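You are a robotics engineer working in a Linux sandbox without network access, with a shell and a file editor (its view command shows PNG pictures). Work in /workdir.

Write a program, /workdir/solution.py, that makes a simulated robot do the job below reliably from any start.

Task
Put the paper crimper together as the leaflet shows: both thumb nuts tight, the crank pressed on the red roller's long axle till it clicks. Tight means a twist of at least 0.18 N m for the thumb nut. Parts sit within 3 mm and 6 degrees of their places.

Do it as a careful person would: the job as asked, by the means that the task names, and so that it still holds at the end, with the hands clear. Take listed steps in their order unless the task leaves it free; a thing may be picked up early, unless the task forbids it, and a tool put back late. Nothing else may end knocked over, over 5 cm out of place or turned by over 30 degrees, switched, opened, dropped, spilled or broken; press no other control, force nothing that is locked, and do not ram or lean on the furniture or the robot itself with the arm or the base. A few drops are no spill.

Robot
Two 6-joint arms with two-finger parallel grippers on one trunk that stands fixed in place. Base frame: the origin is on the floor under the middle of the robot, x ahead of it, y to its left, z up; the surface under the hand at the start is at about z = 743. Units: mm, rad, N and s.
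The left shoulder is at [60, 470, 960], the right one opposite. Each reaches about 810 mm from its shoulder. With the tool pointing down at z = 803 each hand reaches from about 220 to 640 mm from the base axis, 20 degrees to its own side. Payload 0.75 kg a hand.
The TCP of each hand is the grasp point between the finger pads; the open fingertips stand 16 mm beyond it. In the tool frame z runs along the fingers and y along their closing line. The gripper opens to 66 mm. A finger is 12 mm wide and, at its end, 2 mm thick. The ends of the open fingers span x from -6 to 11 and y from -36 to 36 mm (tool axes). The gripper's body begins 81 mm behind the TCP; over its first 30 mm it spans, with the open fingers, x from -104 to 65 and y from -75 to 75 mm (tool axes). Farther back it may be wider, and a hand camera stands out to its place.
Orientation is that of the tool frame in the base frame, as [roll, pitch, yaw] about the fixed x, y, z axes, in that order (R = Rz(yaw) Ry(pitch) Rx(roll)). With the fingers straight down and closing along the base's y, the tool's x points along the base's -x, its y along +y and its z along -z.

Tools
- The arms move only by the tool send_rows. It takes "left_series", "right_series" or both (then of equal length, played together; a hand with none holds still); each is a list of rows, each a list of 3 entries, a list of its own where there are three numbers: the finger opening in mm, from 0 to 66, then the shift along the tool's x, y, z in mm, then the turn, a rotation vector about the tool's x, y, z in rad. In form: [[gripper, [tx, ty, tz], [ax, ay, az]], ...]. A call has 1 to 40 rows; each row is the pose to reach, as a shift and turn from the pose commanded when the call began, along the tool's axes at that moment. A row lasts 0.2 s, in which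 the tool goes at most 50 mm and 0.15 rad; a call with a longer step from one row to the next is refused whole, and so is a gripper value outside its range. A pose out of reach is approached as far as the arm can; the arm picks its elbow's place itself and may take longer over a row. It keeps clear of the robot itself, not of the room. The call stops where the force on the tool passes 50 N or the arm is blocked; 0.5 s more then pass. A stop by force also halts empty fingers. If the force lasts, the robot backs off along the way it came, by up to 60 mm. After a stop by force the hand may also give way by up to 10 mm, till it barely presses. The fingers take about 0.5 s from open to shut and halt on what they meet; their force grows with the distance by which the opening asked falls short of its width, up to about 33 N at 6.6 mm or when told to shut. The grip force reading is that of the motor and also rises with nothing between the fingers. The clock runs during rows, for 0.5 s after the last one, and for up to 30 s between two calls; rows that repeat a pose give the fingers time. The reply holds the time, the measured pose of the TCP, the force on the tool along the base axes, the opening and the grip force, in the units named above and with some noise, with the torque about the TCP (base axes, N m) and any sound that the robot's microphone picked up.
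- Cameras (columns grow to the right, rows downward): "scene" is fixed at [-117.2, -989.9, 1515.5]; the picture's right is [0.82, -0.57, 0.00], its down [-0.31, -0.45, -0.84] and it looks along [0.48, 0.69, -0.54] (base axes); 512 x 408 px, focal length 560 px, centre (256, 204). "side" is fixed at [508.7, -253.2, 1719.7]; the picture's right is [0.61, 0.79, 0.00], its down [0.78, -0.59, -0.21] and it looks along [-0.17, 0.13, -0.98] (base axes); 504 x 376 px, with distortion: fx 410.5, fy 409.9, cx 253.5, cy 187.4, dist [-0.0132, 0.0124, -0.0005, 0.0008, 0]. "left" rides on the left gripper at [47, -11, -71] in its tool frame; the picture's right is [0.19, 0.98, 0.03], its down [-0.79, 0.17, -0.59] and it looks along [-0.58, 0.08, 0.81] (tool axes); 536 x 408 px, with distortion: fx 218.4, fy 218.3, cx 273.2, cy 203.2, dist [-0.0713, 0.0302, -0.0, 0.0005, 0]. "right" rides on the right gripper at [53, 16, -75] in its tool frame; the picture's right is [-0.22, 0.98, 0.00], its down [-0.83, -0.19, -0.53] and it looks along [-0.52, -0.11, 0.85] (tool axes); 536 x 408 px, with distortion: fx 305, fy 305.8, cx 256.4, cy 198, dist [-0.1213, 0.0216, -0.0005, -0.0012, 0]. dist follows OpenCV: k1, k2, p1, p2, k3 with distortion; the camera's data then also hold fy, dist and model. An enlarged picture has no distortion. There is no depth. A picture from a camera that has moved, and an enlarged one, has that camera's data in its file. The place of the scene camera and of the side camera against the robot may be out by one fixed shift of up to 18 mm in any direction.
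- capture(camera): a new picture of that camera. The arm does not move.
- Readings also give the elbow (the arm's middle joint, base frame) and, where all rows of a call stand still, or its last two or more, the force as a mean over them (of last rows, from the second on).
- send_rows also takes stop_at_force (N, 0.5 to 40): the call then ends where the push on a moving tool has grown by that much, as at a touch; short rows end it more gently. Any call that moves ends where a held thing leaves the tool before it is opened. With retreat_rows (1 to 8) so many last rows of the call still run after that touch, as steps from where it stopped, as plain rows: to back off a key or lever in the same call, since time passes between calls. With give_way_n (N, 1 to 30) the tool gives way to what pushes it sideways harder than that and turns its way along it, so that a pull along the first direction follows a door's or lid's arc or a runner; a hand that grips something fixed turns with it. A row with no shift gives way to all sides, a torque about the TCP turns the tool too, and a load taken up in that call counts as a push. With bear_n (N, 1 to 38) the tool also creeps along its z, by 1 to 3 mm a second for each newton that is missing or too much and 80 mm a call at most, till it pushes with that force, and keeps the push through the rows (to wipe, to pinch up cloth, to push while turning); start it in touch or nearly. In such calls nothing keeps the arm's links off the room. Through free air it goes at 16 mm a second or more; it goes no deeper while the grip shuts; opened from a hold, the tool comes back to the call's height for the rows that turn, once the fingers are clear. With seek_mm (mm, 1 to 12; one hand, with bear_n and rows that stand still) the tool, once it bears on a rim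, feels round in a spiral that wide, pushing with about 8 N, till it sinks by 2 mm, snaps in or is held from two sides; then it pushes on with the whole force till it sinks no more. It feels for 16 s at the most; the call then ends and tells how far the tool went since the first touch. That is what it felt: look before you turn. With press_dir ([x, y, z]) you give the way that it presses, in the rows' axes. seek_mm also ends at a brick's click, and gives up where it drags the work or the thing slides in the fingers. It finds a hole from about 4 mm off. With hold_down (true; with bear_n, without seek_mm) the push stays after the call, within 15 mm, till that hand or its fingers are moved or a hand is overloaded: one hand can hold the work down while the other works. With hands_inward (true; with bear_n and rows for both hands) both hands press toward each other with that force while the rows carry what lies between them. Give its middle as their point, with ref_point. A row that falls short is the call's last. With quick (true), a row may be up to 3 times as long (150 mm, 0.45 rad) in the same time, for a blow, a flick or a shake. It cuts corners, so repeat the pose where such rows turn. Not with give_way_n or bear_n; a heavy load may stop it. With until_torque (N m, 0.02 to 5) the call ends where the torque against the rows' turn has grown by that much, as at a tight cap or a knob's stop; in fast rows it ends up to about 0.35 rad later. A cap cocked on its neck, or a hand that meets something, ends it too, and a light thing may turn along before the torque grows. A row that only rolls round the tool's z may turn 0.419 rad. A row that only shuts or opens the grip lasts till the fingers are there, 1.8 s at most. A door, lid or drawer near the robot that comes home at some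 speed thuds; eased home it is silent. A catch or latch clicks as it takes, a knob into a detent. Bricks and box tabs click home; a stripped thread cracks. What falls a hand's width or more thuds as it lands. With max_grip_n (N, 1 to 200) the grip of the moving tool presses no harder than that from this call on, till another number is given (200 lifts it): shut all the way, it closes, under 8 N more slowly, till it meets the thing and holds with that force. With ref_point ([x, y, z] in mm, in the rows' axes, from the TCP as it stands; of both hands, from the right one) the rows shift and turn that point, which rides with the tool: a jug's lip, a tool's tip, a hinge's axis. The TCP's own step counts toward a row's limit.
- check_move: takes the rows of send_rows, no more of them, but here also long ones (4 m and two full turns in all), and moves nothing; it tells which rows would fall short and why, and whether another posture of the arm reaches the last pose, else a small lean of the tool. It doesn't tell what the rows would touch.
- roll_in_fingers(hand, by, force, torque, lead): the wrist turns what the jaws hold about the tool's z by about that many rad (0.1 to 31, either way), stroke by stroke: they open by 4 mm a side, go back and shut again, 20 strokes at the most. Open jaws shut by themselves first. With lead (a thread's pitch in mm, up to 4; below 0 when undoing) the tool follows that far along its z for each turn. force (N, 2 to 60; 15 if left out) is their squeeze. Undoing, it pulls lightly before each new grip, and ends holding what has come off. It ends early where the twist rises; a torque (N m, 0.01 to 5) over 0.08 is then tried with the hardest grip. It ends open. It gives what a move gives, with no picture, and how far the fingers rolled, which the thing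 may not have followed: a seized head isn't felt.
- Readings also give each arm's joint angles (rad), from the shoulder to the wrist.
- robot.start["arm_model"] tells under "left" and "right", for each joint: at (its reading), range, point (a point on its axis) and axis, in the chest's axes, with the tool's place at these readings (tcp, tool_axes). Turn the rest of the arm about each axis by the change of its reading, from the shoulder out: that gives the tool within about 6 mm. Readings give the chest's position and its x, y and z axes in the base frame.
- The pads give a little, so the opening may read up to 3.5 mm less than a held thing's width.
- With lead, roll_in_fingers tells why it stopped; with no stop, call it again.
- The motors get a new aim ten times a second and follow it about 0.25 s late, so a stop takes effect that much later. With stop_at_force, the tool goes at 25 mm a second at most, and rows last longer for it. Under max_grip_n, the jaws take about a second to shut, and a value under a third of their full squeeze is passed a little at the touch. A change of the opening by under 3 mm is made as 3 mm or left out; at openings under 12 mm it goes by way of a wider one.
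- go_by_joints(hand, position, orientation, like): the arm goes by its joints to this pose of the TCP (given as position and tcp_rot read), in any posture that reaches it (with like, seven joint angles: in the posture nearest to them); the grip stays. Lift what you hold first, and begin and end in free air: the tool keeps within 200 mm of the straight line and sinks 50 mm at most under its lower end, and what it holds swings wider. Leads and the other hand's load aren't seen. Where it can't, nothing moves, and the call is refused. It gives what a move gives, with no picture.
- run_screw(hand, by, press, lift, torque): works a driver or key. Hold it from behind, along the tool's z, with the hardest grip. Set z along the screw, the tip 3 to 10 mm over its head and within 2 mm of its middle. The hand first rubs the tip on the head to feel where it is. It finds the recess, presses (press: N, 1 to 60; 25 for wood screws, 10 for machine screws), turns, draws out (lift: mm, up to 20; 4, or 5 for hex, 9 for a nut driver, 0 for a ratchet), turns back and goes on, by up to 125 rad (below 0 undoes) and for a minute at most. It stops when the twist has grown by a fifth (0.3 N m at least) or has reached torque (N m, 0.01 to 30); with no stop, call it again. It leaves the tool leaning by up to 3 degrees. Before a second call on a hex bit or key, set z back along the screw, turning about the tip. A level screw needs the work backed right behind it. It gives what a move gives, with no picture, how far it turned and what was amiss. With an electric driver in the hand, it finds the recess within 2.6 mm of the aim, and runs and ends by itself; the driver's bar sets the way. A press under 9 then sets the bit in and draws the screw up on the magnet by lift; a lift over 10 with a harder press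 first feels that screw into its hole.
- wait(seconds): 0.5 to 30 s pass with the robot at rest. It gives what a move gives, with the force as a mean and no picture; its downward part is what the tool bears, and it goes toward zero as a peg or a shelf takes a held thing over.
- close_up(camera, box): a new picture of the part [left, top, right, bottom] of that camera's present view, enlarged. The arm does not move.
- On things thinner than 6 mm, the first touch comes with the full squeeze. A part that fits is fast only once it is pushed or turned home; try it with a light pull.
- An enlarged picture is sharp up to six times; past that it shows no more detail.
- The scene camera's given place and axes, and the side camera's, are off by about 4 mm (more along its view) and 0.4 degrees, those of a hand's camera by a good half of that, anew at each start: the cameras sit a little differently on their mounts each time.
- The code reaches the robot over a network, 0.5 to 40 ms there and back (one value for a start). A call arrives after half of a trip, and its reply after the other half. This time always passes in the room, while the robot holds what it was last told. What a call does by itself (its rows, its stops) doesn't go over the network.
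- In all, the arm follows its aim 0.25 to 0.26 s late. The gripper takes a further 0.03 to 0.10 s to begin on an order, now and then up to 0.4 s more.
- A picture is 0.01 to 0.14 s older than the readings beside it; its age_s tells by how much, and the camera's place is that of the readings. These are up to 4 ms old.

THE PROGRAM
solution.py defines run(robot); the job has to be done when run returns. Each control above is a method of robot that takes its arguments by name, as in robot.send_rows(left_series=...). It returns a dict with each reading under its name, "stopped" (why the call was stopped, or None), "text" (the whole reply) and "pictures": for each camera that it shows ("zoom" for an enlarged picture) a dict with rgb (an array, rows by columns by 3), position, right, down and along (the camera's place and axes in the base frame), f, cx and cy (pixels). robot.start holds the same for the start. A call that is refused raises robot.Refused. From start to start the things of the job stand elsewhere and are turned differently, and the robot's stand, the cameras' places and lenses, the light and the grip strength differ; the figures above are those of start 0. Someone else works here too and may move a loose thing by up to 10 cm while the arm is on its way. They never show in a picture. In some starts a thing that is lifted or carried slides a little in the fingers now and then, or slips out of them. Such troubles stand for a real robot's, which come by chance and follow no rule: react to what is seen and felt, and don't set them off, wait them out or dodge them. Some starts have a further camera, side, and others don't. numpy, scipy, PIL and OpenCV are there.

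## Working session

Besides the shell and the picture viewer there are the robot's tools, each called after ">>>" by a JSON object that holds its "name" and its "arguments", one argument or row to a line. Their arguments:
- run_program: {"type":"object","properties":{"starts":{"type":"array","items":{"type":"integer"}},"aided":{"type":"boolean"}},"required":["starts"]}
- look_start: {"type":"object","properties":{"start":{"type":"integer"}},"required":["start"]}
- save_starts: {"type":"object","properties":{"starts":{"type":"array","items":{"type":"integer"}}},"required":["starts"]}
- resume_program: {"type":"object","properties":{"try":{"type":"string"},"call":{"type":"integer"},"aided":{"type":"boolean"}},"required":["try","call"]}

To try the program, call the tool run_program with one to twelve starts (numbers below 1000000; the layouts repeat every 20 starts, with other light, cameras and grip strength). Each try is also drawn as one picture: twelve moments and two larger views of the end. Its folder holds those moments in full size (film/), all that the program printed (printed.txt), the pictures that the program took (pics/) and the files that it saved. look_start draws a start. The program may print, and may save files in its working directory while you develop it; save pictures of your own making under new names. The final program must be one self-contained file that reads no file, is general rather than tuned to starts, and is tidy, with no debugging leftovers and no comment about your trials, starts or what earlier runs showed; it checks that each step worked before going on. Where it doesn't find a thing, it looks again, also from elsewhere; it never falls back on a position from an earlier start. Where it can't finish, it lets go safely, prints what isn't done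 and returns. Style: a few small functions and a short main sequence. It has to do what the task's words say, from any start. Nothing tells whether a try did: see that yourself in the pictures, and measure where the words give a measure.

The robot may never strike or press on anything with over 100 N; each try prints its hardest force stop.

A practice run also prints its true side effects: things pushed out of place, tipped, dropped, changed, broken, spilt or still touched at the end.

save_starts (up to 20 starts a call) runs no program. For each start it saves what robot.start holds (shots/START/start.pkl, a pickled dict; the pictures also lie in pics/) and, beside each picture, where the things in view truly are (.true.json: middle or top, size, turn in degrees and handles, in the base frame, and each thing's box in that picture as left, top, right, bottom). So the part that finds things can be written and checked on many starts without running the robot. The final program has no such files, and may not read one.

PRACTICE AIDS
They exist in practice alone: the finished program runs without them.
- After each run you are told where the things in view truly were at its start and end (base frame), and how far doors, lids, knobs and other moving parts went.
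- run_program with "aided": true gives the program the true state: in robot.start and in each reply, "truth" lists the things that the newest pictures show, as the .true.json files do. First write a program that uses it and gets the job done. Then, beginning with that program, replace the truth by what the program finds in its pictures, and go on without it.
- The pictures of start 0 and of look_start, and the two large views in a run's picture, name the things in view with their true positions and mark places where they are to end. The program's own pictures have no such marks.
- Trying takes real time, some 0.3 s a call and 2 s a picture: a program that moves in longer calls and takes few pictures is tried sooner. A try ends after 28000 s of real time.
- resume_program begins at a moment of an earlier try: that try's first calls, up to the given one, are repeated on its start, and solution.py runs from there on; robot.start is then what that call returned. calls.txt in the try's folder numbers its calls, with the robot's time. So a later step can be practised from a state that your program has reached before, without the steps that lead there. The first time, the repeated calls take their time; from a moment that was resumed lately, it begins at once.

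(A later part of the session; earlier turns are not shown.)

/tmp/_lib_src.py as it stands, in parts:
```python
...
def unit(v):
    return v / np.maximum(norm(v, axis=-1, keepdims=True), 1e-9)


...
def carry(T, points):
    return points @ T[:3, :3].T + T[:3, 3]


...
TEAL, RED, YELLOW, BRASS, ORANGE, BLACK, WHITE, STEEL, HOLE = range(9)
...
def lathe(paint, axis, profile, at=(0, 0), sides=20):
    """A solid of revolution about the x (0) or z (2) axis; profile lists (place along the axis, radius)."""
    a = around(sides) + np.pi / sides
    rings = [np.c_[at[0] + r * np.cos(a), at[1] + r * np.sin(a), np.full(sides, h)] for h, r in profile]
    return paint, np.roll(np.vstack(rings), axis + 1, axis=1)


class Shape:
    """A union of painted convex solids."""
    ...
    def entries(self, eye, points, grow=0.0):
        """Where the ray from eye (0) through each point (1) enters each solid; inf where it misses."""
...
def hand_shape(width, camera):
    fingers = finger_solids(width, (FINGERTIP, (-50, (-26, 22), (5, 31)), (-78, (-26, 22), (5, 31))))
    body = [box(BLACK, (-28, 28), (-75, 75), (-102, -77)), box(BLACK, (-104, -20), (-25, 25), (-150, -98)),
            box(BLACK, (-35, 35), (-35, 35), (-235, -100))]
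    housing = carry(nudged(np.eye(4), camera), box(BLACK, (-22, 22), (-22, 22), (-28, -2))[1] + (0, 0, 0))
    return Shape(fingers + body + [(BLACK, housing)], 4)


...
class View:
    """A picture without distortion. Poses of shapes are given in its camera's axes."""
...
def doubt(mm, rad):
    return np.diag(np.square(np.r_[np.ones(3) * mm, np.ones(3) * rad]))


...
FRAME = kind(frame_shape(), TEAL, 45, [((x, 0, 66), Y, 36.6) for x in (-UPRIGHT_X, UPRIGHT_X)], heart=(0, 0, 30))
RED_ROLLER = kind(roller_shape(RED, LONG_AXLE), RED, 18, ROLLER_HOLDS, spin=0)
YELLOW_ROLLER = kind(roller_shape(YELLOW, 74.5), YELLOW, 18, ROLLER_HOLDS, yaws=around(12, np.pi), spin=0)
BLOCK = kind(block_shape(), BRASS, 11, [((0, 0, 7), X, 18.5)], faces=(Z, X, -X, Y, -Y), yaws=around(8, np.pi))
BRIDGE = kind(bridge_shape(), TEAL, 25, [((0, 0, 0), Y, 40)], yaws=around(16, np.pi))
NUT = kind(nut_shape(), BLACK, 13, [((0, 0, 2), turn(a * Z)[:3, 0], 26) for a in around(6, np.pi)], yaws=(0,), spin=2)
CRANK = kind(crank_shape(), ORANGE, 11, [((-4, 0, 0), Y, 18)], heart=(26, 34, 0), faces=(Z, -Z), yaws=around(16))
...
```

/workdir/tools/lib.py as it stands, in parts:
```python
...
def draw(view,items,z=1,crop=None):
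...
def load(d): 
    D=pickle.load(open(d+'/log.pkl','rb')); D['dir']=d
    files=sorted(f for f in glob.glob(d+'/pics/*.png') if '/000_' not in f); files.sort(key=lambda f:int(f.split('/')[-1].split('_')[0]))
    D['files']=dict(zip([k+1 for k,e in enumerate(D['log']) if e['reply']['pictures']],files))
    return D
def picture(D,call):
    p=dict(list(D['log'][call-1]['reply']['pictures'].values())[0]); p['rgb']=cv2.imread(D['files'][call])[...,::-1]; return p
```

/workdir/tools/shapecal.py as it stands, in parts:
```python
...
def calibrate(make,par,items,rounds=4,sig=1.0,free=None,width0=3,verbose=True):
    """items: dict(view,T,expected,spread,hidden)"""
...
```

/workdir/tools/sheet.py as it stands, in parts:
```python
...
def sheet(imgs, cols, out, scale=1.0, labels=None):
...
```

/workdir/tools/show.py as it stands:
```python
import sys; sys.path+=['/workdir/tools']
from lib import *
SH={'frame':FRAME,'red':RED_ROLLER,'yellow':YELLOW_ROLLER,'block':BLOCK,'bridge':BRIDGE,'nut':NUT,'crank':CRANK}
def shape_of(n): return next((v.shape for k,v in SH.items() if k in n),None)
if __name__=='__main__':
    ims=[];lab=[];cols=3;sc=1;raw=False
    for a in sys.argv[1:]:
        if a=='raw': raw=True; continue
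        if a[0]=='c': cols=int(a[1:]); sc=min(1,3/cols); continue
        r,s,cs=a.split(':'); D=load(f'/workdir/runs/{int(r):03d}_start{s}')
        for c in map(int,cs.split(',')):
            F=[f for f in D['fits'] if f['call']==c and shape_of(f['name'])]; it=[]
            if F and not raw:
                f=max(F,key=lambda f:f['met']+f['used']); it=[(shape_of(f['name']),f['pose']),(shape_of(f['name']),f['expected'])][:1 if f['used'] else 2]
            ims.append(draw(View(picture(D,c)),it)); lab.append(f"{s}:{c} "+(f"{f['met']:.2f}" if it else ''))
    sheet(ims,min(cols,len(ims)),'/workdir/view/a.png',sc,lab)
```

View /workdir/view/a.png

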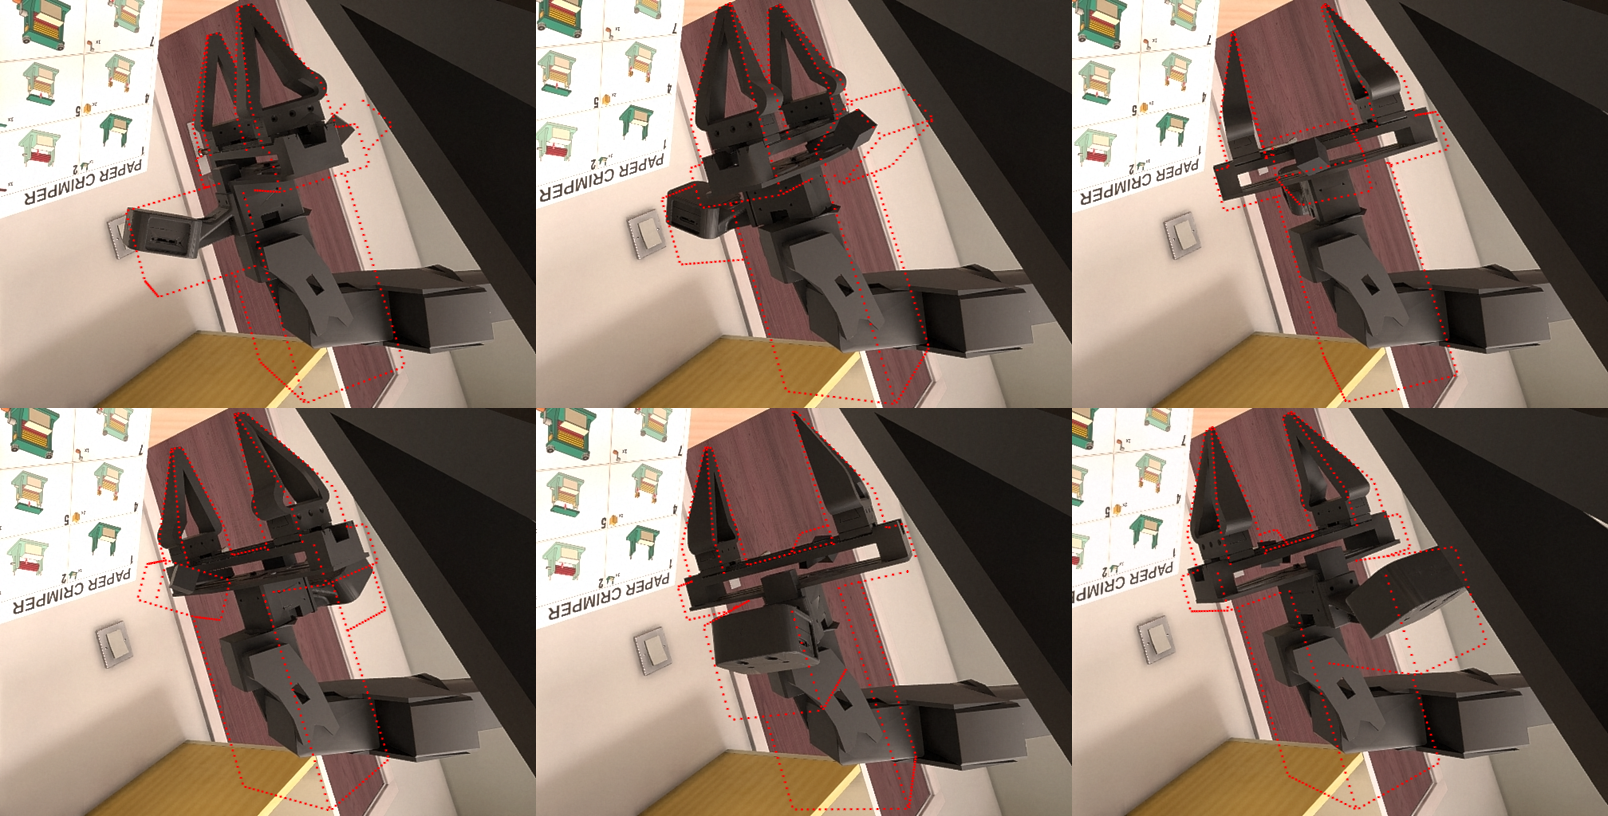

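```bash
cd /workdir && export OMP_NUM_THREADS=1; tools/lg 9 46 | grep -v "^ " | sed -n '/^\[117\]/,/^\[132\]/p'; echo; tools/lg 9 47 | grep -v "^ " | sed -n '/plan first block/,$p' | grep -v try | tail -28; echo;  tools/lg 9 52 | grep -v "^ " | sed -n '/plan yellow/,$p' | head -20
```

```text
[117] saw first block met 0.85 shown 0.66 chi 1 off [0.11 0.13 0.26 0.09 -0.43 0.34] s 0.9560
[118] saw frame met 0.83 shown 0.42 chi 2 off [-0.36 -0.42 0.39 0. 0.07 -0.18] s 0.9559
[119] at [-0.99 -0.93 40.41 -0.31 -0.3 -0.04] [1.3 0.4 3.1]
[120] at [-0.5 -0.47 30.13 0.16 0.21 -0.12] [0.3 -0.8 2.1]
[121] saw frame met 0.85 shown 0.27 chi 1 off [0.07 0.01 -0.24 0.05 0.02 -0.05] s 0.9561
[122] at [0.08 -0.38 27.36 -0.15 -0.16 -0.09] [0.1 -0.2 2.5]
[123] in 18.32609765838545 [1.78 -0.29 18.59 -0.25 -0.22 -0.07] [1.2 0.7 2.5]
[124] in 11.663048829192725 [1.59 -0.32 17.41 -0.31 -0.28 0.05] [-0.6 0.3 9.9]
[125] wiggled [2.49 -0.25 17.48 -0.71 -0.61 0.56] [-3.2 -3. 9.5]
[126] in 2 [4.24 -1.33 16.3 -0.54 -1.01 0.26] [-3.8 -3.2 24.8]
[127] send_rows stops so far: 1, the hardest at 54 N|stopped in row 5 (right hand): the force on the tool passed its limit at 54 N (the readings are from after the stop); the commanded pose 
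[127] in -2 [4.05 -1.63 12.21 -0.48 -1.12 0.15] [-0.6 0.1 2.2]
[128] saw first block met 0.80 shown 0.42 chi 1 off [-0.41 -0.99 2.68 2.61 1.4 0.56] s 0.9561
[129] saw frame met 0.86 shown 0.26 chi 3 off [-0.04 -0.27 -0.27 0.03 -0.03 -0.08] s 0.9564
[129] seen [3.62 -2.18 14.88 2.05 0.31 0.74]
[130] send_rows stops so far: 1, the hardest at 54 N
[131] send_rows stops so far: 1, the hardest at 54 N
[132] saw frame met 0.84 shown 0.46 chi 1 off [-0.14 -0.02 0.22 0.01 -0.04 0.02] s 0.9566

[118] grip 16.5 of 17.44943509749711 32.7
[119] saw first block met 0.85 shown 0.72 chi 1 off [-0.71 0.32 0.36 0.06 0.57 1.1 ] s 0.9426
[120] lifted 16.5 [0.6 -0.3 -4.8]
[121] saw first block met 0.86 shown 0.72 chi 0 off [-0.02 -0.06 0.16 0.01 0.07 0.14] s 0.9426
[121] in hand [-0.05 -0.39 2.03 0.24 0.72 0.91]
[123] saw first block met 0.86 shown 0.72 chi 3 off [-0.03 -0.05 0.18 -0.38 0.4 0.14] s 0.9426
[124] saw frame met 0.81 shown 0.61 chi 2 off [0.22 -0.22 -0.09 -0.02 0.23 0.06] s 0.9427
[125] at [-0.14 -1.45 40.58 -0.33 -0.67 0.03] [0.8 1. 3.2]
[126] at [1.51 -0.13 30.28 -0.13 0. 0.08] [0.8 1. 2.4]
[127] saw frame met 0.85 shown 0.47 chi 1 off [-0. -0.02 0.06 0.04 0.02 -0.06] s 0.9426
[128] at [0.1 1.28 24.3 0.38 0.48 -0.15] [1.4 0.3 1.5]
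[129] at [0.2 -0.27 23.6 0.14 0.21 -0.03] [2.9 3.4 0.2]
[130] in 18.014390074536724 [0.17 -0.3 20.6 -0.03 -0.02 0.11] [2.2 2.4 1.9]
[131] wiggled [-3.16 0.01 17.49 0.15 0.09 0.01] [-3.3 -4.6 -1.3]
[132] in 11.507195037268362 [-0.12 -0.07 14.79 -0.14 -0.21 0.03] [-2.4 -3.5 2.7]
[133] wiggled [-0.64 0.17 7.66 0.22 -0.09 0.05] [-1.3 -2.3 -3.4]
[134] in 2 [-0.25 -0.27 7.69 -0.13 -0.03 -0.05] [-1.1 -3.5 0.7]
[135] in -2 [-0. -1.26 0.9 -0.4 -0.03 0.1 ] [-2.4 -4.6 4.2]
[136] MISSED first block by right met 0.89 shown 0.19
[137] saw frame met 0.82 shown 0.37 chi 3 off [-0.13 -0.38 -0.21 -0. 0. 0.01] s 0.9428
[137] seen [-0.12 -0.87 0.59 -0.29 -0.13 0.16]
[140] saw frame met 0.82 shown 0.57 chi 2 off [0.3 -0.11 0.08 0.02 -0.04 0.1 ] s 0.9429
[141] saw first block met 0.87 shown 0.31 chi 0 off [0.15 0.37 -0.74 -0.28 0.46 0.69] s 0.9430
[141] released first block [-0.13 -0.31 -0.62 0.3 -0.45 0.62]
[142] Traceback (most recent call last):
Exception: no plan second block

[142] cpu 13.412941144

[71] plan yellow roller left cost 0.37 room [20. 2.81] [-0.54 0.68 1.75 -0.12 0.6 1.16] [-1.18 1.07 0.76 0.22 1.2 0.53]
[73] saw yellow roller met 0.47 shown 1.00 chi 13 off [-0.97 -1.67 -0.47 -4.25 -2.45 0.57] s 0.9776
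[74] down 25 [-2.52 -0.19 1.22 -0.12 0.29 0.27] [-3.2 2.1 2.7]
[75] saw yellow roller met 0.46 shown 1.00 chi 11 off [-0.06 0.44 -0.71 0.26 -1.7 0. ] s 0.9761
[76] down 6 [1.64 -1.1 1.02 -0.16 -0.34 -0.06] [-4.2 3.2 1.1]
[77] down 0 [-0.48 -0.33 0.84 0.03 0.28 0.03] [-2.9 2.4 2.6]
[78] grip 27.8 of 29.344263646693236 32.7
[79] saw yellow roller met 0.59 shown 0.84 chi 31 off [0.51 -0.63 -4.2 13.55 -6.92 1.54] s 0.9759
[80] lifted 27.8 [-0.3 0.1 -6.3]
[81] saw yellow roller met 0.63 shown 0.86 chi 7 off [0.06 0.02 -0.66 16.07 0.6 -0.25] s 0.9759
[81] in hand [0.99 0.42 -5.02 -0.44 -6.57 0.55]
[82] send_rows stopped in row 5 (left hand): the held thing left the tool; the commanded pose is now the measured one
[83] MISSED yellow roller by left met 0.16 shown 0.50
[84] saw frame met 0.73 shown 0.30 chi 4 off [-0.17 -1.06 0.36 0.06 0.1 -0.09] s 0.9757
[85] at [1.17 0.93 45.33 -0.4 0.08 -0.21] [-3.9 8.7 -0.2]
[86] at [-0.17 -0.17 39.96 -0.12 -0.11 0.04] [-2.9 7.6 1.2]
[87] saw frame met 0.86 shown 0.33 chi 2 off [0.1 -0.24 0.12 0.05 -0.06 -0.12] s 0.9757
[88] at [-0.25 0.13 35.97 -0.07 -0.24 0.12] [-4. 7.6 1.2]
[89] in 26.887433162739978 [-3.22 -1.86 31.43 -0.17 0.52 0.07] [-0.2 -1.3 3.8]
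[90] wiggled [-1.08 -1.36 21.78 0.54 -0.32 0.11] [3.9 -8.3 0.9]
```

```bash
cd /workdir && export OMP_NUM_THREADS=1; python3 tools/show.py 9:52:73,81 9:46:46,54,60,104,117 9:47:127,141
```

```text
(no output)
```

View /workdir/view/a.png

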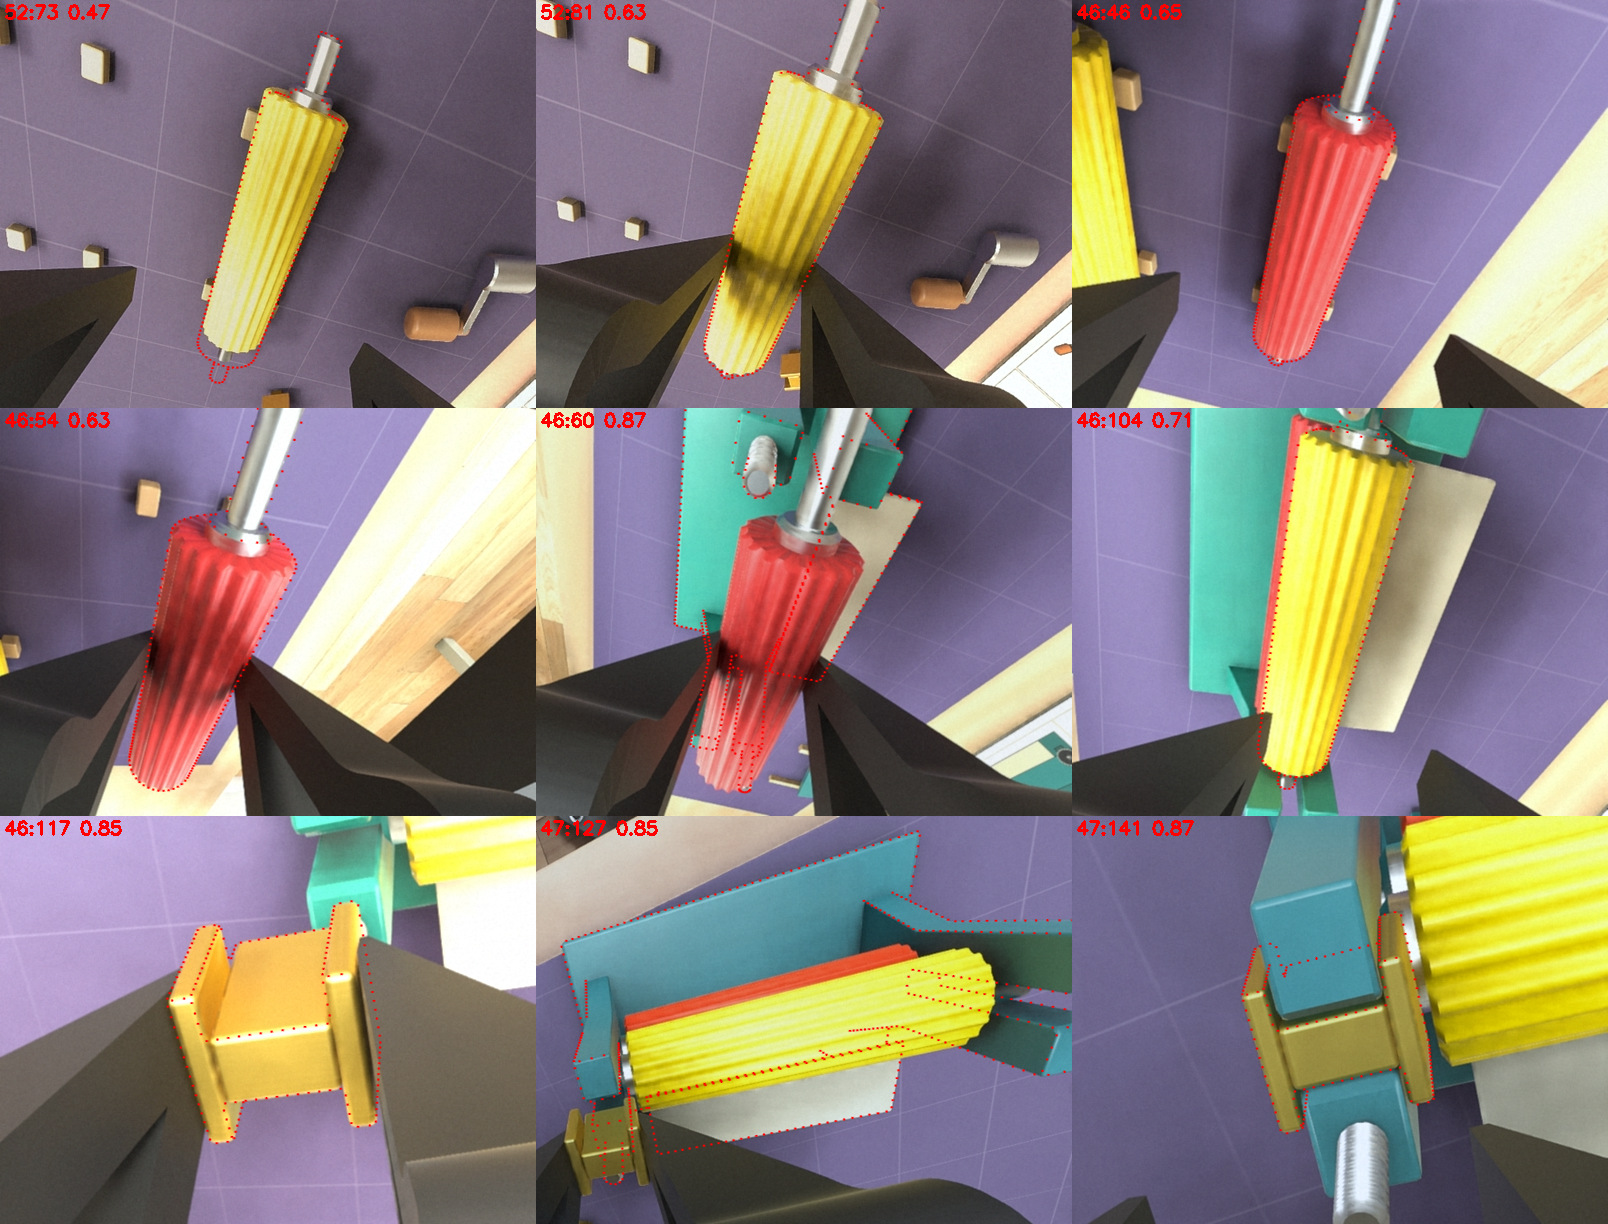

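```bash
cd /workdir && export OMP_NUM_THREADS=1; cat >> tools/shapecal.py <<'E'
SH={'frame':FRAME,'red':RED_ROLLER,'yellow':YELLOW_ROLLER,'block':BLOCK,'bridge':BRIDGE,'nut':NUT,'crank':CRANK}
def shape_of(n): return hand_shape(n,(50,0,-200,0,0,0)) if not isinstance(n,str) else next((v.shape for k,v in SH.items() if k in n),None)
def hider(bodies):
    def hidden(points):
        found=np.zeros(len(points),bool)
        for n,T in bodies:
            shape=shape_of(n); eye,ends=T[:3,3],carry(T,points); near=norm(np.cross(unit(ends-eye),eye),axis=1)<shape.radius+2
            if near.any(): found[near]|=(abs(shape.entries(eye,ends[near],1.0)-0.55)<0.45).any(1)
        return found
    return hidden
def items_of(word,pat,most=60,minmet=.55,maxd=1e9,minshown=.5):
    R=[]
    for d in sorted(glob.glob(pat)):
        D=load(d); R+=[(D,f) for f in D['fits'] if word in f['name'] and f['used'] and f['met']>minmet and f['shown']>minshown and f['pose'][2,3]<maxd]
    R=[R[k] for k in np.unique(np.linspace(0,len(R)-1,most).astype(int))]
    return [dict(view=View(picture(D,f['call'])),T=f['pose'],expected=f['pose'],spread=doubt(5,.05),hidden=hider(f['bodies']),k=D['dir'][5:]+':'+str(f['call'])) for D,f in R]
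E
cat > exp/t12.py <<'E'
import sys,json; sys.path+=['tools']
from shapecal import *
S={}
for f in glob.glob('runs/00[5689]*/log.pkl'):
    T=pickle.load(open(f,'rb'))['start']['truth']; s=[t for t in T if 'board' in t['name']][0]['size'][0]/840
    for t in T:
        if 'size' in t: S.setdefault(t['name'],[]).append(np.array(t['size'])/s)
for k,v in S.items(): print(k,len(v),np.mean(v,0),np.std(v,0))
def roller(p,paint): return Shape([lathe(paint,0,((-p['L'],p['r0']),(-p['L1'],p['R']),(p['L1'],p['R']),(p['L'],p['r0']))),lathe(STEEL,0,((-p['C'],p['rc']),(p['C'],p['rc'])),sides=16),lathe(STEEL,0,((-p['A'],p['ra']),(p.get('B',p['A']),p['ra'])),sides=16)])
ims=[]
for w,paint,ex in(('yellow',YELLOW,{}),('red',RED,dict(B=94))):
    par=dict(L=55,L1=54,R=14.9,r0=13.5,C=58,rc=7,ra=3.6,A=74.5,**ex); it=items_of(w,'runs/00[89]*')
    it+=[dict(view=View(a['pic']),T=T,expected=T,spread=doubt(5,.03)) for m,T,a,Xm in pickle.load(open(f'/tmp/fit_{w}.pkl','rb')) if m>.66][:25]
    p=calibrate(lambda p:roller(p,paint),par,it,5,1.5,[k for k in par if k!='A'])
    ims+=[draw(a['view'],[(roller(p,paint),a['T'])]) for a in it[3:14:4]]
sheet(ims,3,'view/a.png')
E
python3 exp/t12.py
```

```text
crimper frame 31 [160.09  99.99 134.58] [0.3  0.28 0.33]
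red fluted roller 31 [ 29.91  29.91 168.49] [0.28 0.28 0.25]
yellow fluted roller 31 [ 29.91  29.91 149.2 ] [0.28 0.28 0.26]
bearing block 62 [18.82 18.05 24.44] [0.31 0.26 0.28]
top bridge 31 [156.02  40.     8.23] [0.33 0.29 0.27]
thumb nut 62 [26.02 26.02 13.91] [0.35 0.35 0.3 ]
hand crank 31 [52.03 18.05 50.01] [0.24 0.26 0.24]
purple project board 31 [840.   329.99  17.01] [0.   0.36 0.26]
crimper leaflet 8 [441.98 203.1  278.87] [8.17 3.75 5.15]
0 met [0.58 0.69 0.76] rms mm 0.508
1 met [0.66 0.73 0.77] rms mm 0.28
2 met [0.67 0.73 0.78] rms mm 0.219
3 met [0.67 0.73 0.79] rms mm 0.209
4 met [0.67 0.73 0.79] rms mm 0.206
L=54.30±0.07 L1=53.40±0.07 R=15.47±0.02 r0=13.83±0.16 C=57.23±0.07 rc=7.81±0.06 ra=3.58±0.03
0 met [0.65 0.69 0.74] rms mm 0.507
1 met [0.67 0.71 0.78] rms mm 0.281
2 met [0.67 0.71 0.77] rms mm 0.226
3 met [0.68 0.71 0.78] rms mm 0.208
4 met [0.68 0.71 0.78] rms mm 0.197
L=54.29±0.10 L1=53.21±0.08 R=15.46±0.03 r0=13.71±0.18 C=57.39±0.09 rc=7.82±0.05 ra=3.63±0.02 B=93.87±0.24
```

View /workdir/view/a.png

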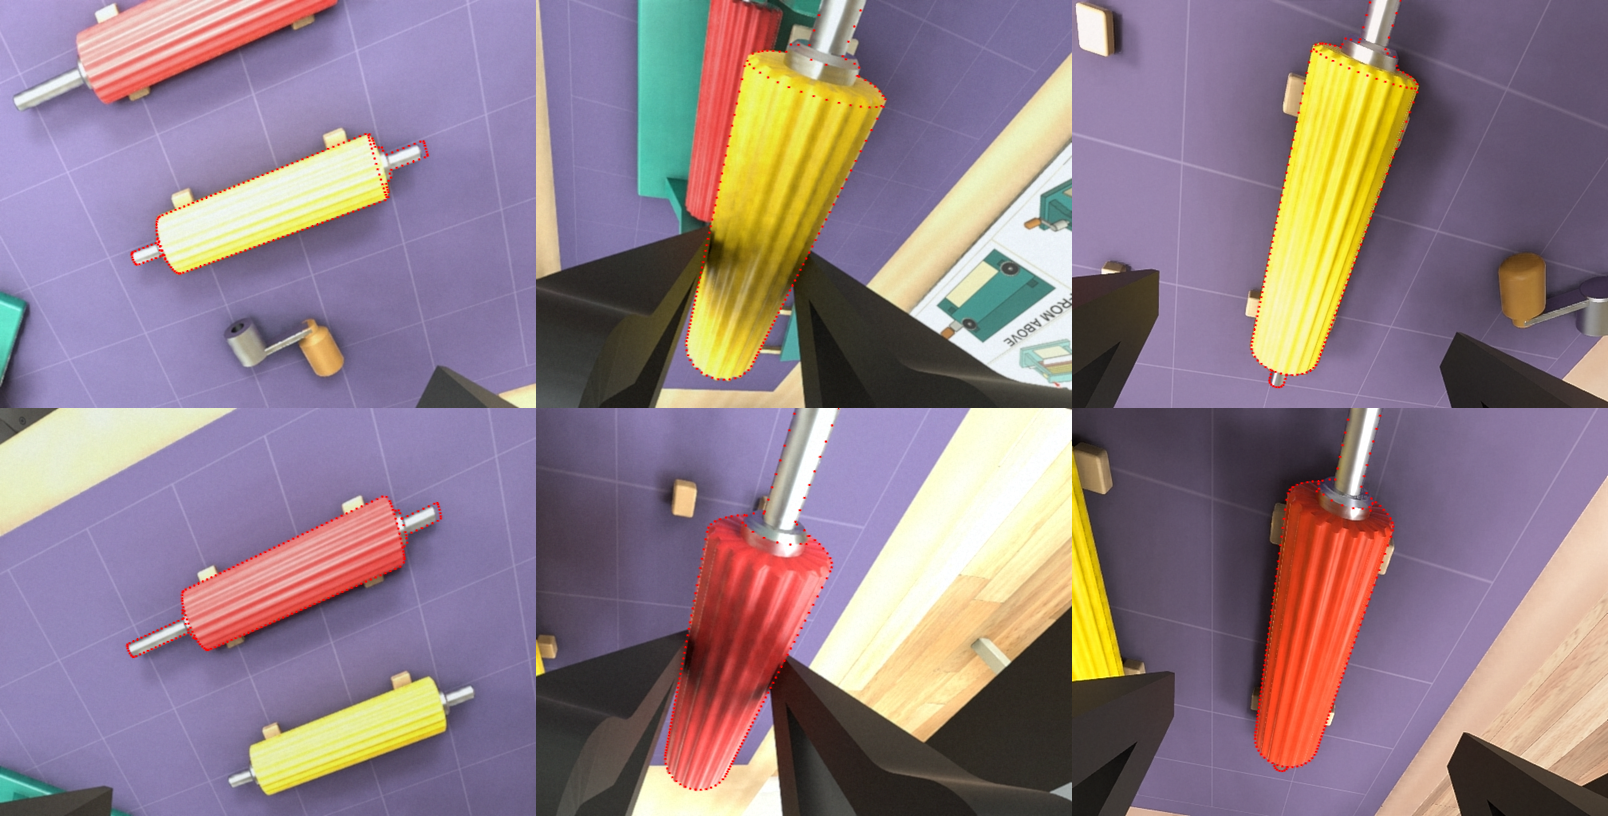

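```bash
cd /workdir && ls -la . src tools exp && wc -l src/* tools/*.py exp/common.py exp/e5.py && cat src/a_geometry.py src/b_shapes.py
```

```text
.:
total 92
drwxr-xr-x 10 agent agent  4096 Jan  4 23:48 .
drwxr-xr-x 22 root  root   4096 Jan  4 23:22 ..
drwxr-xr-x  2 agent agent  4096 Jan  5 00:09 exp
drwxr-xr-x  2 agent agent  4096 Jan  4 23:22 pics
drwxr-xr-x 43 agent agent  4096 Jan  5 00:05 runs
drwxr-xr-x 22 agent agent  4096 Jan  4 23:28 shots
-rw-r--r--  1 agent agent 51027 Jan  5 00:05 solution.py
drwxr-xr-x  2 agent agent  4096 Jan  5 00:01 src
drwxr-xr-x  3 agent agent  4096 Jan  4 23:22 start0
drwxr-xr-x  2 agent agent  4096 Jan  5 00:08 tools
drwxr-xr-x  2 agent agent  4096 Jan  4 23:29 view

exp:
total 108
drwxr-xr-x  2 agent agent 4096 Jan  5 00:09 .
drwxr-xr-x 10 agent agent 4096 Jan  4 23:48 ..
-rw-r--r--  1 agent agent 3577 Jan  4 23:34 base.py
-rw-r--r--  1 agent agent 1626 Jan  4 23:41 calib.py
-rw-r--r--  1 agent agent 5124 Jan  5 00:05 common.py
-rw-r--r--  1 agent agent  720 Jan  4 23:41 data.py
-rw-r--r--  1 agent agent 1328 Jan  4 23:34 e1.py
-rw-r--r--  1 agent agent 2290 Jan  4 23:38 e2.py
-rw-r--r--  1 agent agent  636 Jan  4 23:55 e3.py
-rw-r--r--  1 agent agent  961 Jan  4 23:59 e4.py
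-rw-r--r--  1 agent agent 3797 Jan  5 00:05 e5.py
-rw-r--r--  1 agent agent 2350 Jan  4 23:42 shapes.py
-rw-r--r--  1 agent agent  610 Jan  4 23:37 t1.py
-rw-r--r--  1 agent agent 1625 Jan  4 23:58 t10.py
-rw-r--r--  1 agent agent 1025 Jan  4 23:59 t11.py
-rw-r--r--  1 agent agent 1136 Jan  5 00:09 t12.py
-rw-r--r--  1 agent agent  580 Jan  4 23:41 t2.py
-rw-r--r--  1 agent agent 1015 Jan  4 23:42 t3.py
-rw-r--r--  1 agent agent 2316 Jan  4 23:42 t4.py
-rw-r--r--  1 agent agent 2044 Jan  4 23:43 t5.py
-rw-r--r--  1 agent agent 1732 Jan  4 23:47 t6.py
-rw-r--r--  1 agent agent 2663 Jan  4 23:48 t7.py
-rw-r--r--  1 agent agent 1085 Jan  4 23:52 t8.py
-rw-r--r--  1 agent agent 1085 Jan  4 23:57 t9.py
-rw-r--r--  1 agent agent 6217 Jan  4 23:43 vis.py

src:
total 60
drwxr-xr-x  2 agent agent 4096 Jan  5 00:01 .
drwxr-xr-x 10 agent agent 4096 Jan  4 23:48 ..
-rw-r--r--  1 agent agent 1806 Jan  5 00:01 a_geometry.py
-rw-r--r--  1 agent agent 7587 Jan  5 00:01 b_shapes.py
-rw-r--r--  1 agent agent 8387 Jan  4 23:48 c_vision.py
-rw-r--r--  1 agent agent 2270 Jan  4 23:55 d_filter.py
-rw-r--r--  1 agent agent 7120 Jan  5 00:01 e_arm.py
-rw-r--r--  1 agent agent 2230 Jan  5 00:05 f_parts.py
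-rw-r--r--  1 agent agent 7065 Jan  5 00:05 g_bench.py
-rw-r--r--  1 agent agent 2171 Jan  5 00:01 i_planning.py

tools:
total 40
drwxr-xr-x  2 agent agent 4096 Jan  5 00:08 .
drwxr-xr-x 10 agent agent 4096 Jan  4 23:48 ..
-rw-r--r--  1 agent agent  385 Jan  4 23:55 build.py
-rw-r--r--  1 agent agent 3438 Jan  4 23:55 dev.py
-rw-r--r--  1 agent agent  889 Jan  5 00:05 ed.py
-rwxr-xr-x  1 agent agent  114 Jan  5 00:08 lg
-rw-r--r--  1 agent agent 2127 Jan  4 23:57 lib.py
-rw-r--r--  1 agent agent 3256 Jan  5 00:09 shapecal.py
-rw-r--r--  1 agent agent  802 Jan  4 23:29 sheet.py
-rw-r--r--  1 agent agent 1007 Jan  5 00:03 show.py
   75 src/a_geometry.py
  155 src/b_shapes.py
  152 src/c_vision.py
   59 src/d_filter.py
  136 src/e_arm.py
   44 src/f_parts.py
  127 src/g_bench.py
   43 src/i_planning.py
   10 tools/build.py
   68 tools/dev.py
   14 tools/ed.py
   34 tools/lib.py
   49 tools/shapecal.py
   14 tools/sheet.py
   16 tools/show.py
   89 exp/common.py
   56 exp/e5.py
 1141 total
"""Assembles the paper crimper: rollers, bearing blocks, bridge, thumb nuts, crank.

Every part has a small solid model whose edges are fitted to the hand cameras' pictures. One Kalman filter turns
these fits into the parts' poses, the kit's size and the arms' own errors. Units: mm, rad, N.
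"""
import itertools
from functools import cached_property, lru_cache
from types import SimpleNamespace

import cv2
import numpy as np
from numpy.linalg import inv, norm
from scipy import ndimage
from scipy.spatial import ConvexHull

# ---------------------------------------------------------------------------------------------------- geometry

X, Y, Z = np.eye(3)


def unit(v):
    return v / np.maximum(norm(v, axis=-1, keepdims=True), 1e-9)


def shift(*p):
    T = np.eye(4)
    T[:3, 3] = np.hstack(p)
    return T


def turn(v):
    T = np.eye(4)
    T[:3, :3] = cv2.Rodrigues(np.array(v, float))[0]
    return T


def turn_vector(T):
    return cv2.Rodrigues(np.ascontiguousarray(T[:3, :3]))[0].ravel()


def placed(T, p):
    """The pose with T's orientation at the point p."""
    return shift(p - T[:3, 3]) @ T


def carry(T, points):
    return points @ T[:3, :3].T + T[:3, 3]


def nudged(T, step):
    return T @ shift(step[:3]) @ turn(step[3:])


def gap(A, B):
    """The shift and turn, along A's own axes, that lead from A to B."""
    D = inv(A) @ B
    return np.r_[D[:3, 3], turn_vector(D)]


def swing(a, b):
    """The least turn that takes the direction a to b."""
    axis = np.cross(a, b)
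    return turn(unit(axis) * np.arctan2(norm(axis), np.dot(a, b)))


def heading(v):
    return np.arctan2(v[..., 1], v[..., 0])


def around(count, span=2 * np.pi):
    return np.arange(count) * span / count


def face_up(face):
    return turn(np.pi * X) if face[2] < -0.999 else swing(face, Z)
# ------------------------------------------------------------------------------------------------------ shapes

TEAL, RED, YELLOW, BRASS, ORANGE, BLACK, WHITE, STEEL, HOLE = range(9)
FAR = 20.0


def box(paint, xs, ys, zs):
    return paint, np.array(list(itertools.product(xs, ys, zs)), float)


def lathe(paint, axis, profile, at=(0, 0), sides=20):
    """A solid of revolution about the x (0) or z (2) axis; profile lists (place along the axis, radius)."""
    a = around(sides) + np.pi / sides
    rings = [np.c_[at[0] + r * np.cos(a), at[1] + r * np.sin(a), np.full(sides, h)] for h, r in profile]
    return paint, np.roll(np.vstack(rings), axis + 1, axis=1)


class Shape:
    """A union of painted convex solids."""

    def __init__(self, solids, spacing=2.5):
        self.spacing = spacing
        self.paints = np.array([paint for paint, _ in solids])
        self.hulls = [ConvexHull(corners) for _, corners in solids]
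        self.planes = [np.unique(hull.equations.round(5), axis=0) for hull in self.hulls]
        self.corners = np.vstack([corners for _, corners in solids])
        self.radius = norm(self.corners, axis=1).max()

    def distances(self, points):
        """About how far each point (row) lies outside each solid (column)."""
        return np.stack([(points @ f[:, :3].T + f[:, 3]).max(1) for f in self.planes], 1)

    def entries(self, eye, points, grow=0.0):
        """Where the ray from eye (0) through each point (1) enters each solid; inf where it misses."""
        found = []
        for f in self.planes:
            start, rate = f[:, :3] @ eye + f[:, 3] - grow, (points - eye) @ f[:, :3].T + 1e-12
            t = -start / rate
            first, last = np.where(rate < 0, t, 0).max(1), np.where(rate > 0, t, np.inf).min(1)
            found.append(np.where(first < last, first, np.inf))
        return np.stack(found, 1)

    @cached_property
    def edges(self):
        """Points along all edges, each with its direction, the normals of its two faces and its solid."""
        rows = []
        for k, hull in enumerate(self.hulls):
            normals = hull.equations[:, :3]
            for (a, corner), b in np.ndenumerate(hull.neighbors):
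                if a < b and normals[a] @ normals[b] < 0.9999:
                    p, q = hull.points[np.delete(hull.simplices[a], corner)]
                    n = max(1, round(norm(q - p) / self.spacing))
                    rows += [np.r_[p + (q - p) * (i + 0.5) / n, unit(q - p), normals[a], normals[b], k] for i in range(n)]
        rows = np.array(rows)
        rows = rows[(self.distances(rows[:, :3]) < 0.05).sum(1) == 1]
        return *np.split(rows[:, :12], 4, axis=1), rows[:, 12].astype(int)

    @cached_property
    def dots(self):
        points = np.vstack([self.corners, self.edges[0]])
        return points[np.unique(points // (1.6 * self.spacing), axis=0, return_index=True)[1]]

    def nearest(self, points):
        """How near the points come, up to FAR."""
        near = ((points > self.corners.min(0) - FAR) & (points < self.corners.max(0) + FAR)).all(1)
        return self.distances(points[near]).min(initial=FAR) if near.any() else FAR

    def outline(self, eye):
        """The edge points that show from eye, with their directions, outward normals and paints."""
        points, along, one, other, solid = self.edges
        sight = unit(eye - points)
        a, b = (sight * one).sum(1), (sight * other).sum(1)
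        crease = (np.minimum(a, b) > 0.15) & ((one * other).sum(1) < 0.5)
        keep = np.flatnonzero(((a * b < 0) | crease) & (np.abs((sight * along).sum(1)) < 0.97))
        entries = self.entries(eye, points[keep])
        entries[np.arange(len(keep)), solid[keep]] = np.inf
        keep = keep[entries.min(1) > 1]
        out = unit(np.cross(along[keep], sight[keep]))
        out *= np.sign((out * (one + other)[keep]).sum(1))[:, None]
        return points[keep], along[keep], out, self.paints[solid[keep]]

    def paint_seen(self, eye, points):
        entries = self.entries(eye, points)
        return np.where(np.isfinite(entries.min(1)), self.paints[entries.argmin(1)], -1)


def clearance(one, others):
    """The room, up to FAR, between a body (a shape with its pose) and other bodies."""
    (shape, pose), room = one, FAR
    for other, there in others:
        T = inv(pose) @ there
        if norm(T[:3, 3]) < shape.radius + other.radius + FAR:
            room = min(room, shape.nearest(carry(T, other.dots)), other.nearest(carry(inv(T), shape.dots)))
    return room


# The kit at its nominal size. In the frame x runs along the rollers to the crank's side, the shelf is at -y.
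UPRIGHT_X, STUD_Y, POST_TOP, STUD_TOP, RED_Z, YELLOW_Z = 66.0, 11.9, 112.6, 134.5, 54.0, 84.0
LONG_AXLE, BOARD_THICKNESS = 94.0, 9.0
FINGERTIP = (16.0, (-2.0, 8.0), (0.0, 1.7))


def frame_shape():
    solids = [box(TEAL, (-79.8, 79.8), (-49.6, 49.6), (0, 11)), box(WHITE, (-52.2, 52.2), (-50.1, -18.8), (64.5, 66)),
              box(WHITE, (-45, 45), (-40, -36.5), (8, 65))]
    for side in (-1, 1):
        xs = (60.2 * side, 71.9 * side)
        stud = ((POST_TOP - 1, 2.9), (STUD_TOP - 0.8, 2.9), (STUD_TOP, 2.2))
        solids += [box(TEAL, xs, (-7, 7), (8, 49.8)), lathe(STEEL, 2, stud, (UPRIGHT_X * side, STUD_Y * side), 12)]
        for y in (-1, 1):
            flare = [(x, y * width, z) for x in xs for width, z in ((18.3, 49.5), (30.2, 10), (15, 10))]
            solids += [box(TEAL, xs, (4.5 * y, 18.3 * y), (8, POST_TOP)), (TEAL, np.array(flare))]
    return Shape(solids, 3.5)


def roller_shape(paint, axle_end):
    return Shape([lathe(paint, 0, ((-55, 12.5), (-53.5, 14.9), (53.5, 14.9), (55, 12.5))),
                  lathe(STEEL, 0, ((-58, 7), (58, 7)), sides=12), lathe(STEEL, 0, ((-74.5, 4), (axle_end, 4)), sides=12)])


def block_shape():
    flanges = [box(BRASS, (6.7 * side, 9.25 * side), (-8.85, 8.85), (-6.15, 12.15)) for side in (-1, 1)]
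    return Shape(flanges + [box(BRASS, (-6.9, 6.9), (-3.85, 3.85), (-12.2, 12.15))], 1.2)


def bridge_shape():
    holes = [lathe(HOLE, 2, ((-4.1, 3.7), (4.1, 3.7)), (UPRIGHT_X * side, STUD_Y * side), 16) for side in (-1, 1)]
    return Shape([box(TEAL, (-78, 78), (-20, 20), (-4, 4))] + holes)


def nut_shape():
    return Shape([lathe(BLACK, 2, ((-3.5, 12.2), (-2.8, 12.9), (6.3, 12.9), (7, 12.2)), sides=40),
                  lathe(BLACK, 2, ((-7, 8), (-2, 8))), lathe(HOLE, 2, ((-7.1, 3.2), (7.1, 3.2)))], 1.5)


def crank_shape():
    """The origin is the hub's middle; its bore opens to -x and the knob stands off along y."""
    knob = ((13, 5), (15.6, 9), (37.5, 9), (40, 6.5))
    return Shape([lathe(STEEL, 0, ((-10, 9), (10.3, 9))), box(STEEL, (7.4, 10.3), (3, 34), (-5, 5)),
                  lathe(ORANGE, 0, ((7.4, 5), (14, 5)), (34, 0), 12), lathe(ORANGE, 0, knob, (34, 0))], 1.5)


def finger_solids(width, profile):
    """Both fingers; profile lists places along the tool's z with their spans in x and, from the opening, in y."""
    return [(BLACK, np.array([(x, side * (width / 2 + y), z) for z, xs, ys in profile for x in xs for y in ys]))
            for side in (-1, 1)]


@lru_cache
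def hand_shape(width, camera):
    fingers = finger_solids(width, (FINGERTIP, (-50, (-26, 22), (5, 31)), (-78, (-26, 22), (5, 31))))
    body = [box(BLACK, (-28, 28), (-75, 75), (-102, -77)), box(BLACK, (-104, -20), (-25, 25), (-150, -98)),
            box(BLACK, (-35, 35), (-35, 35), (-235, -100))]
    housing = carry(nudged(np.eye(4), camera), box(BLACK, (-22, 22), (-22, 22), (-28, -2))[1] + (0, 0, 0))
    return Shape(fingers + body + [(BLACK, housing)], 4)
```

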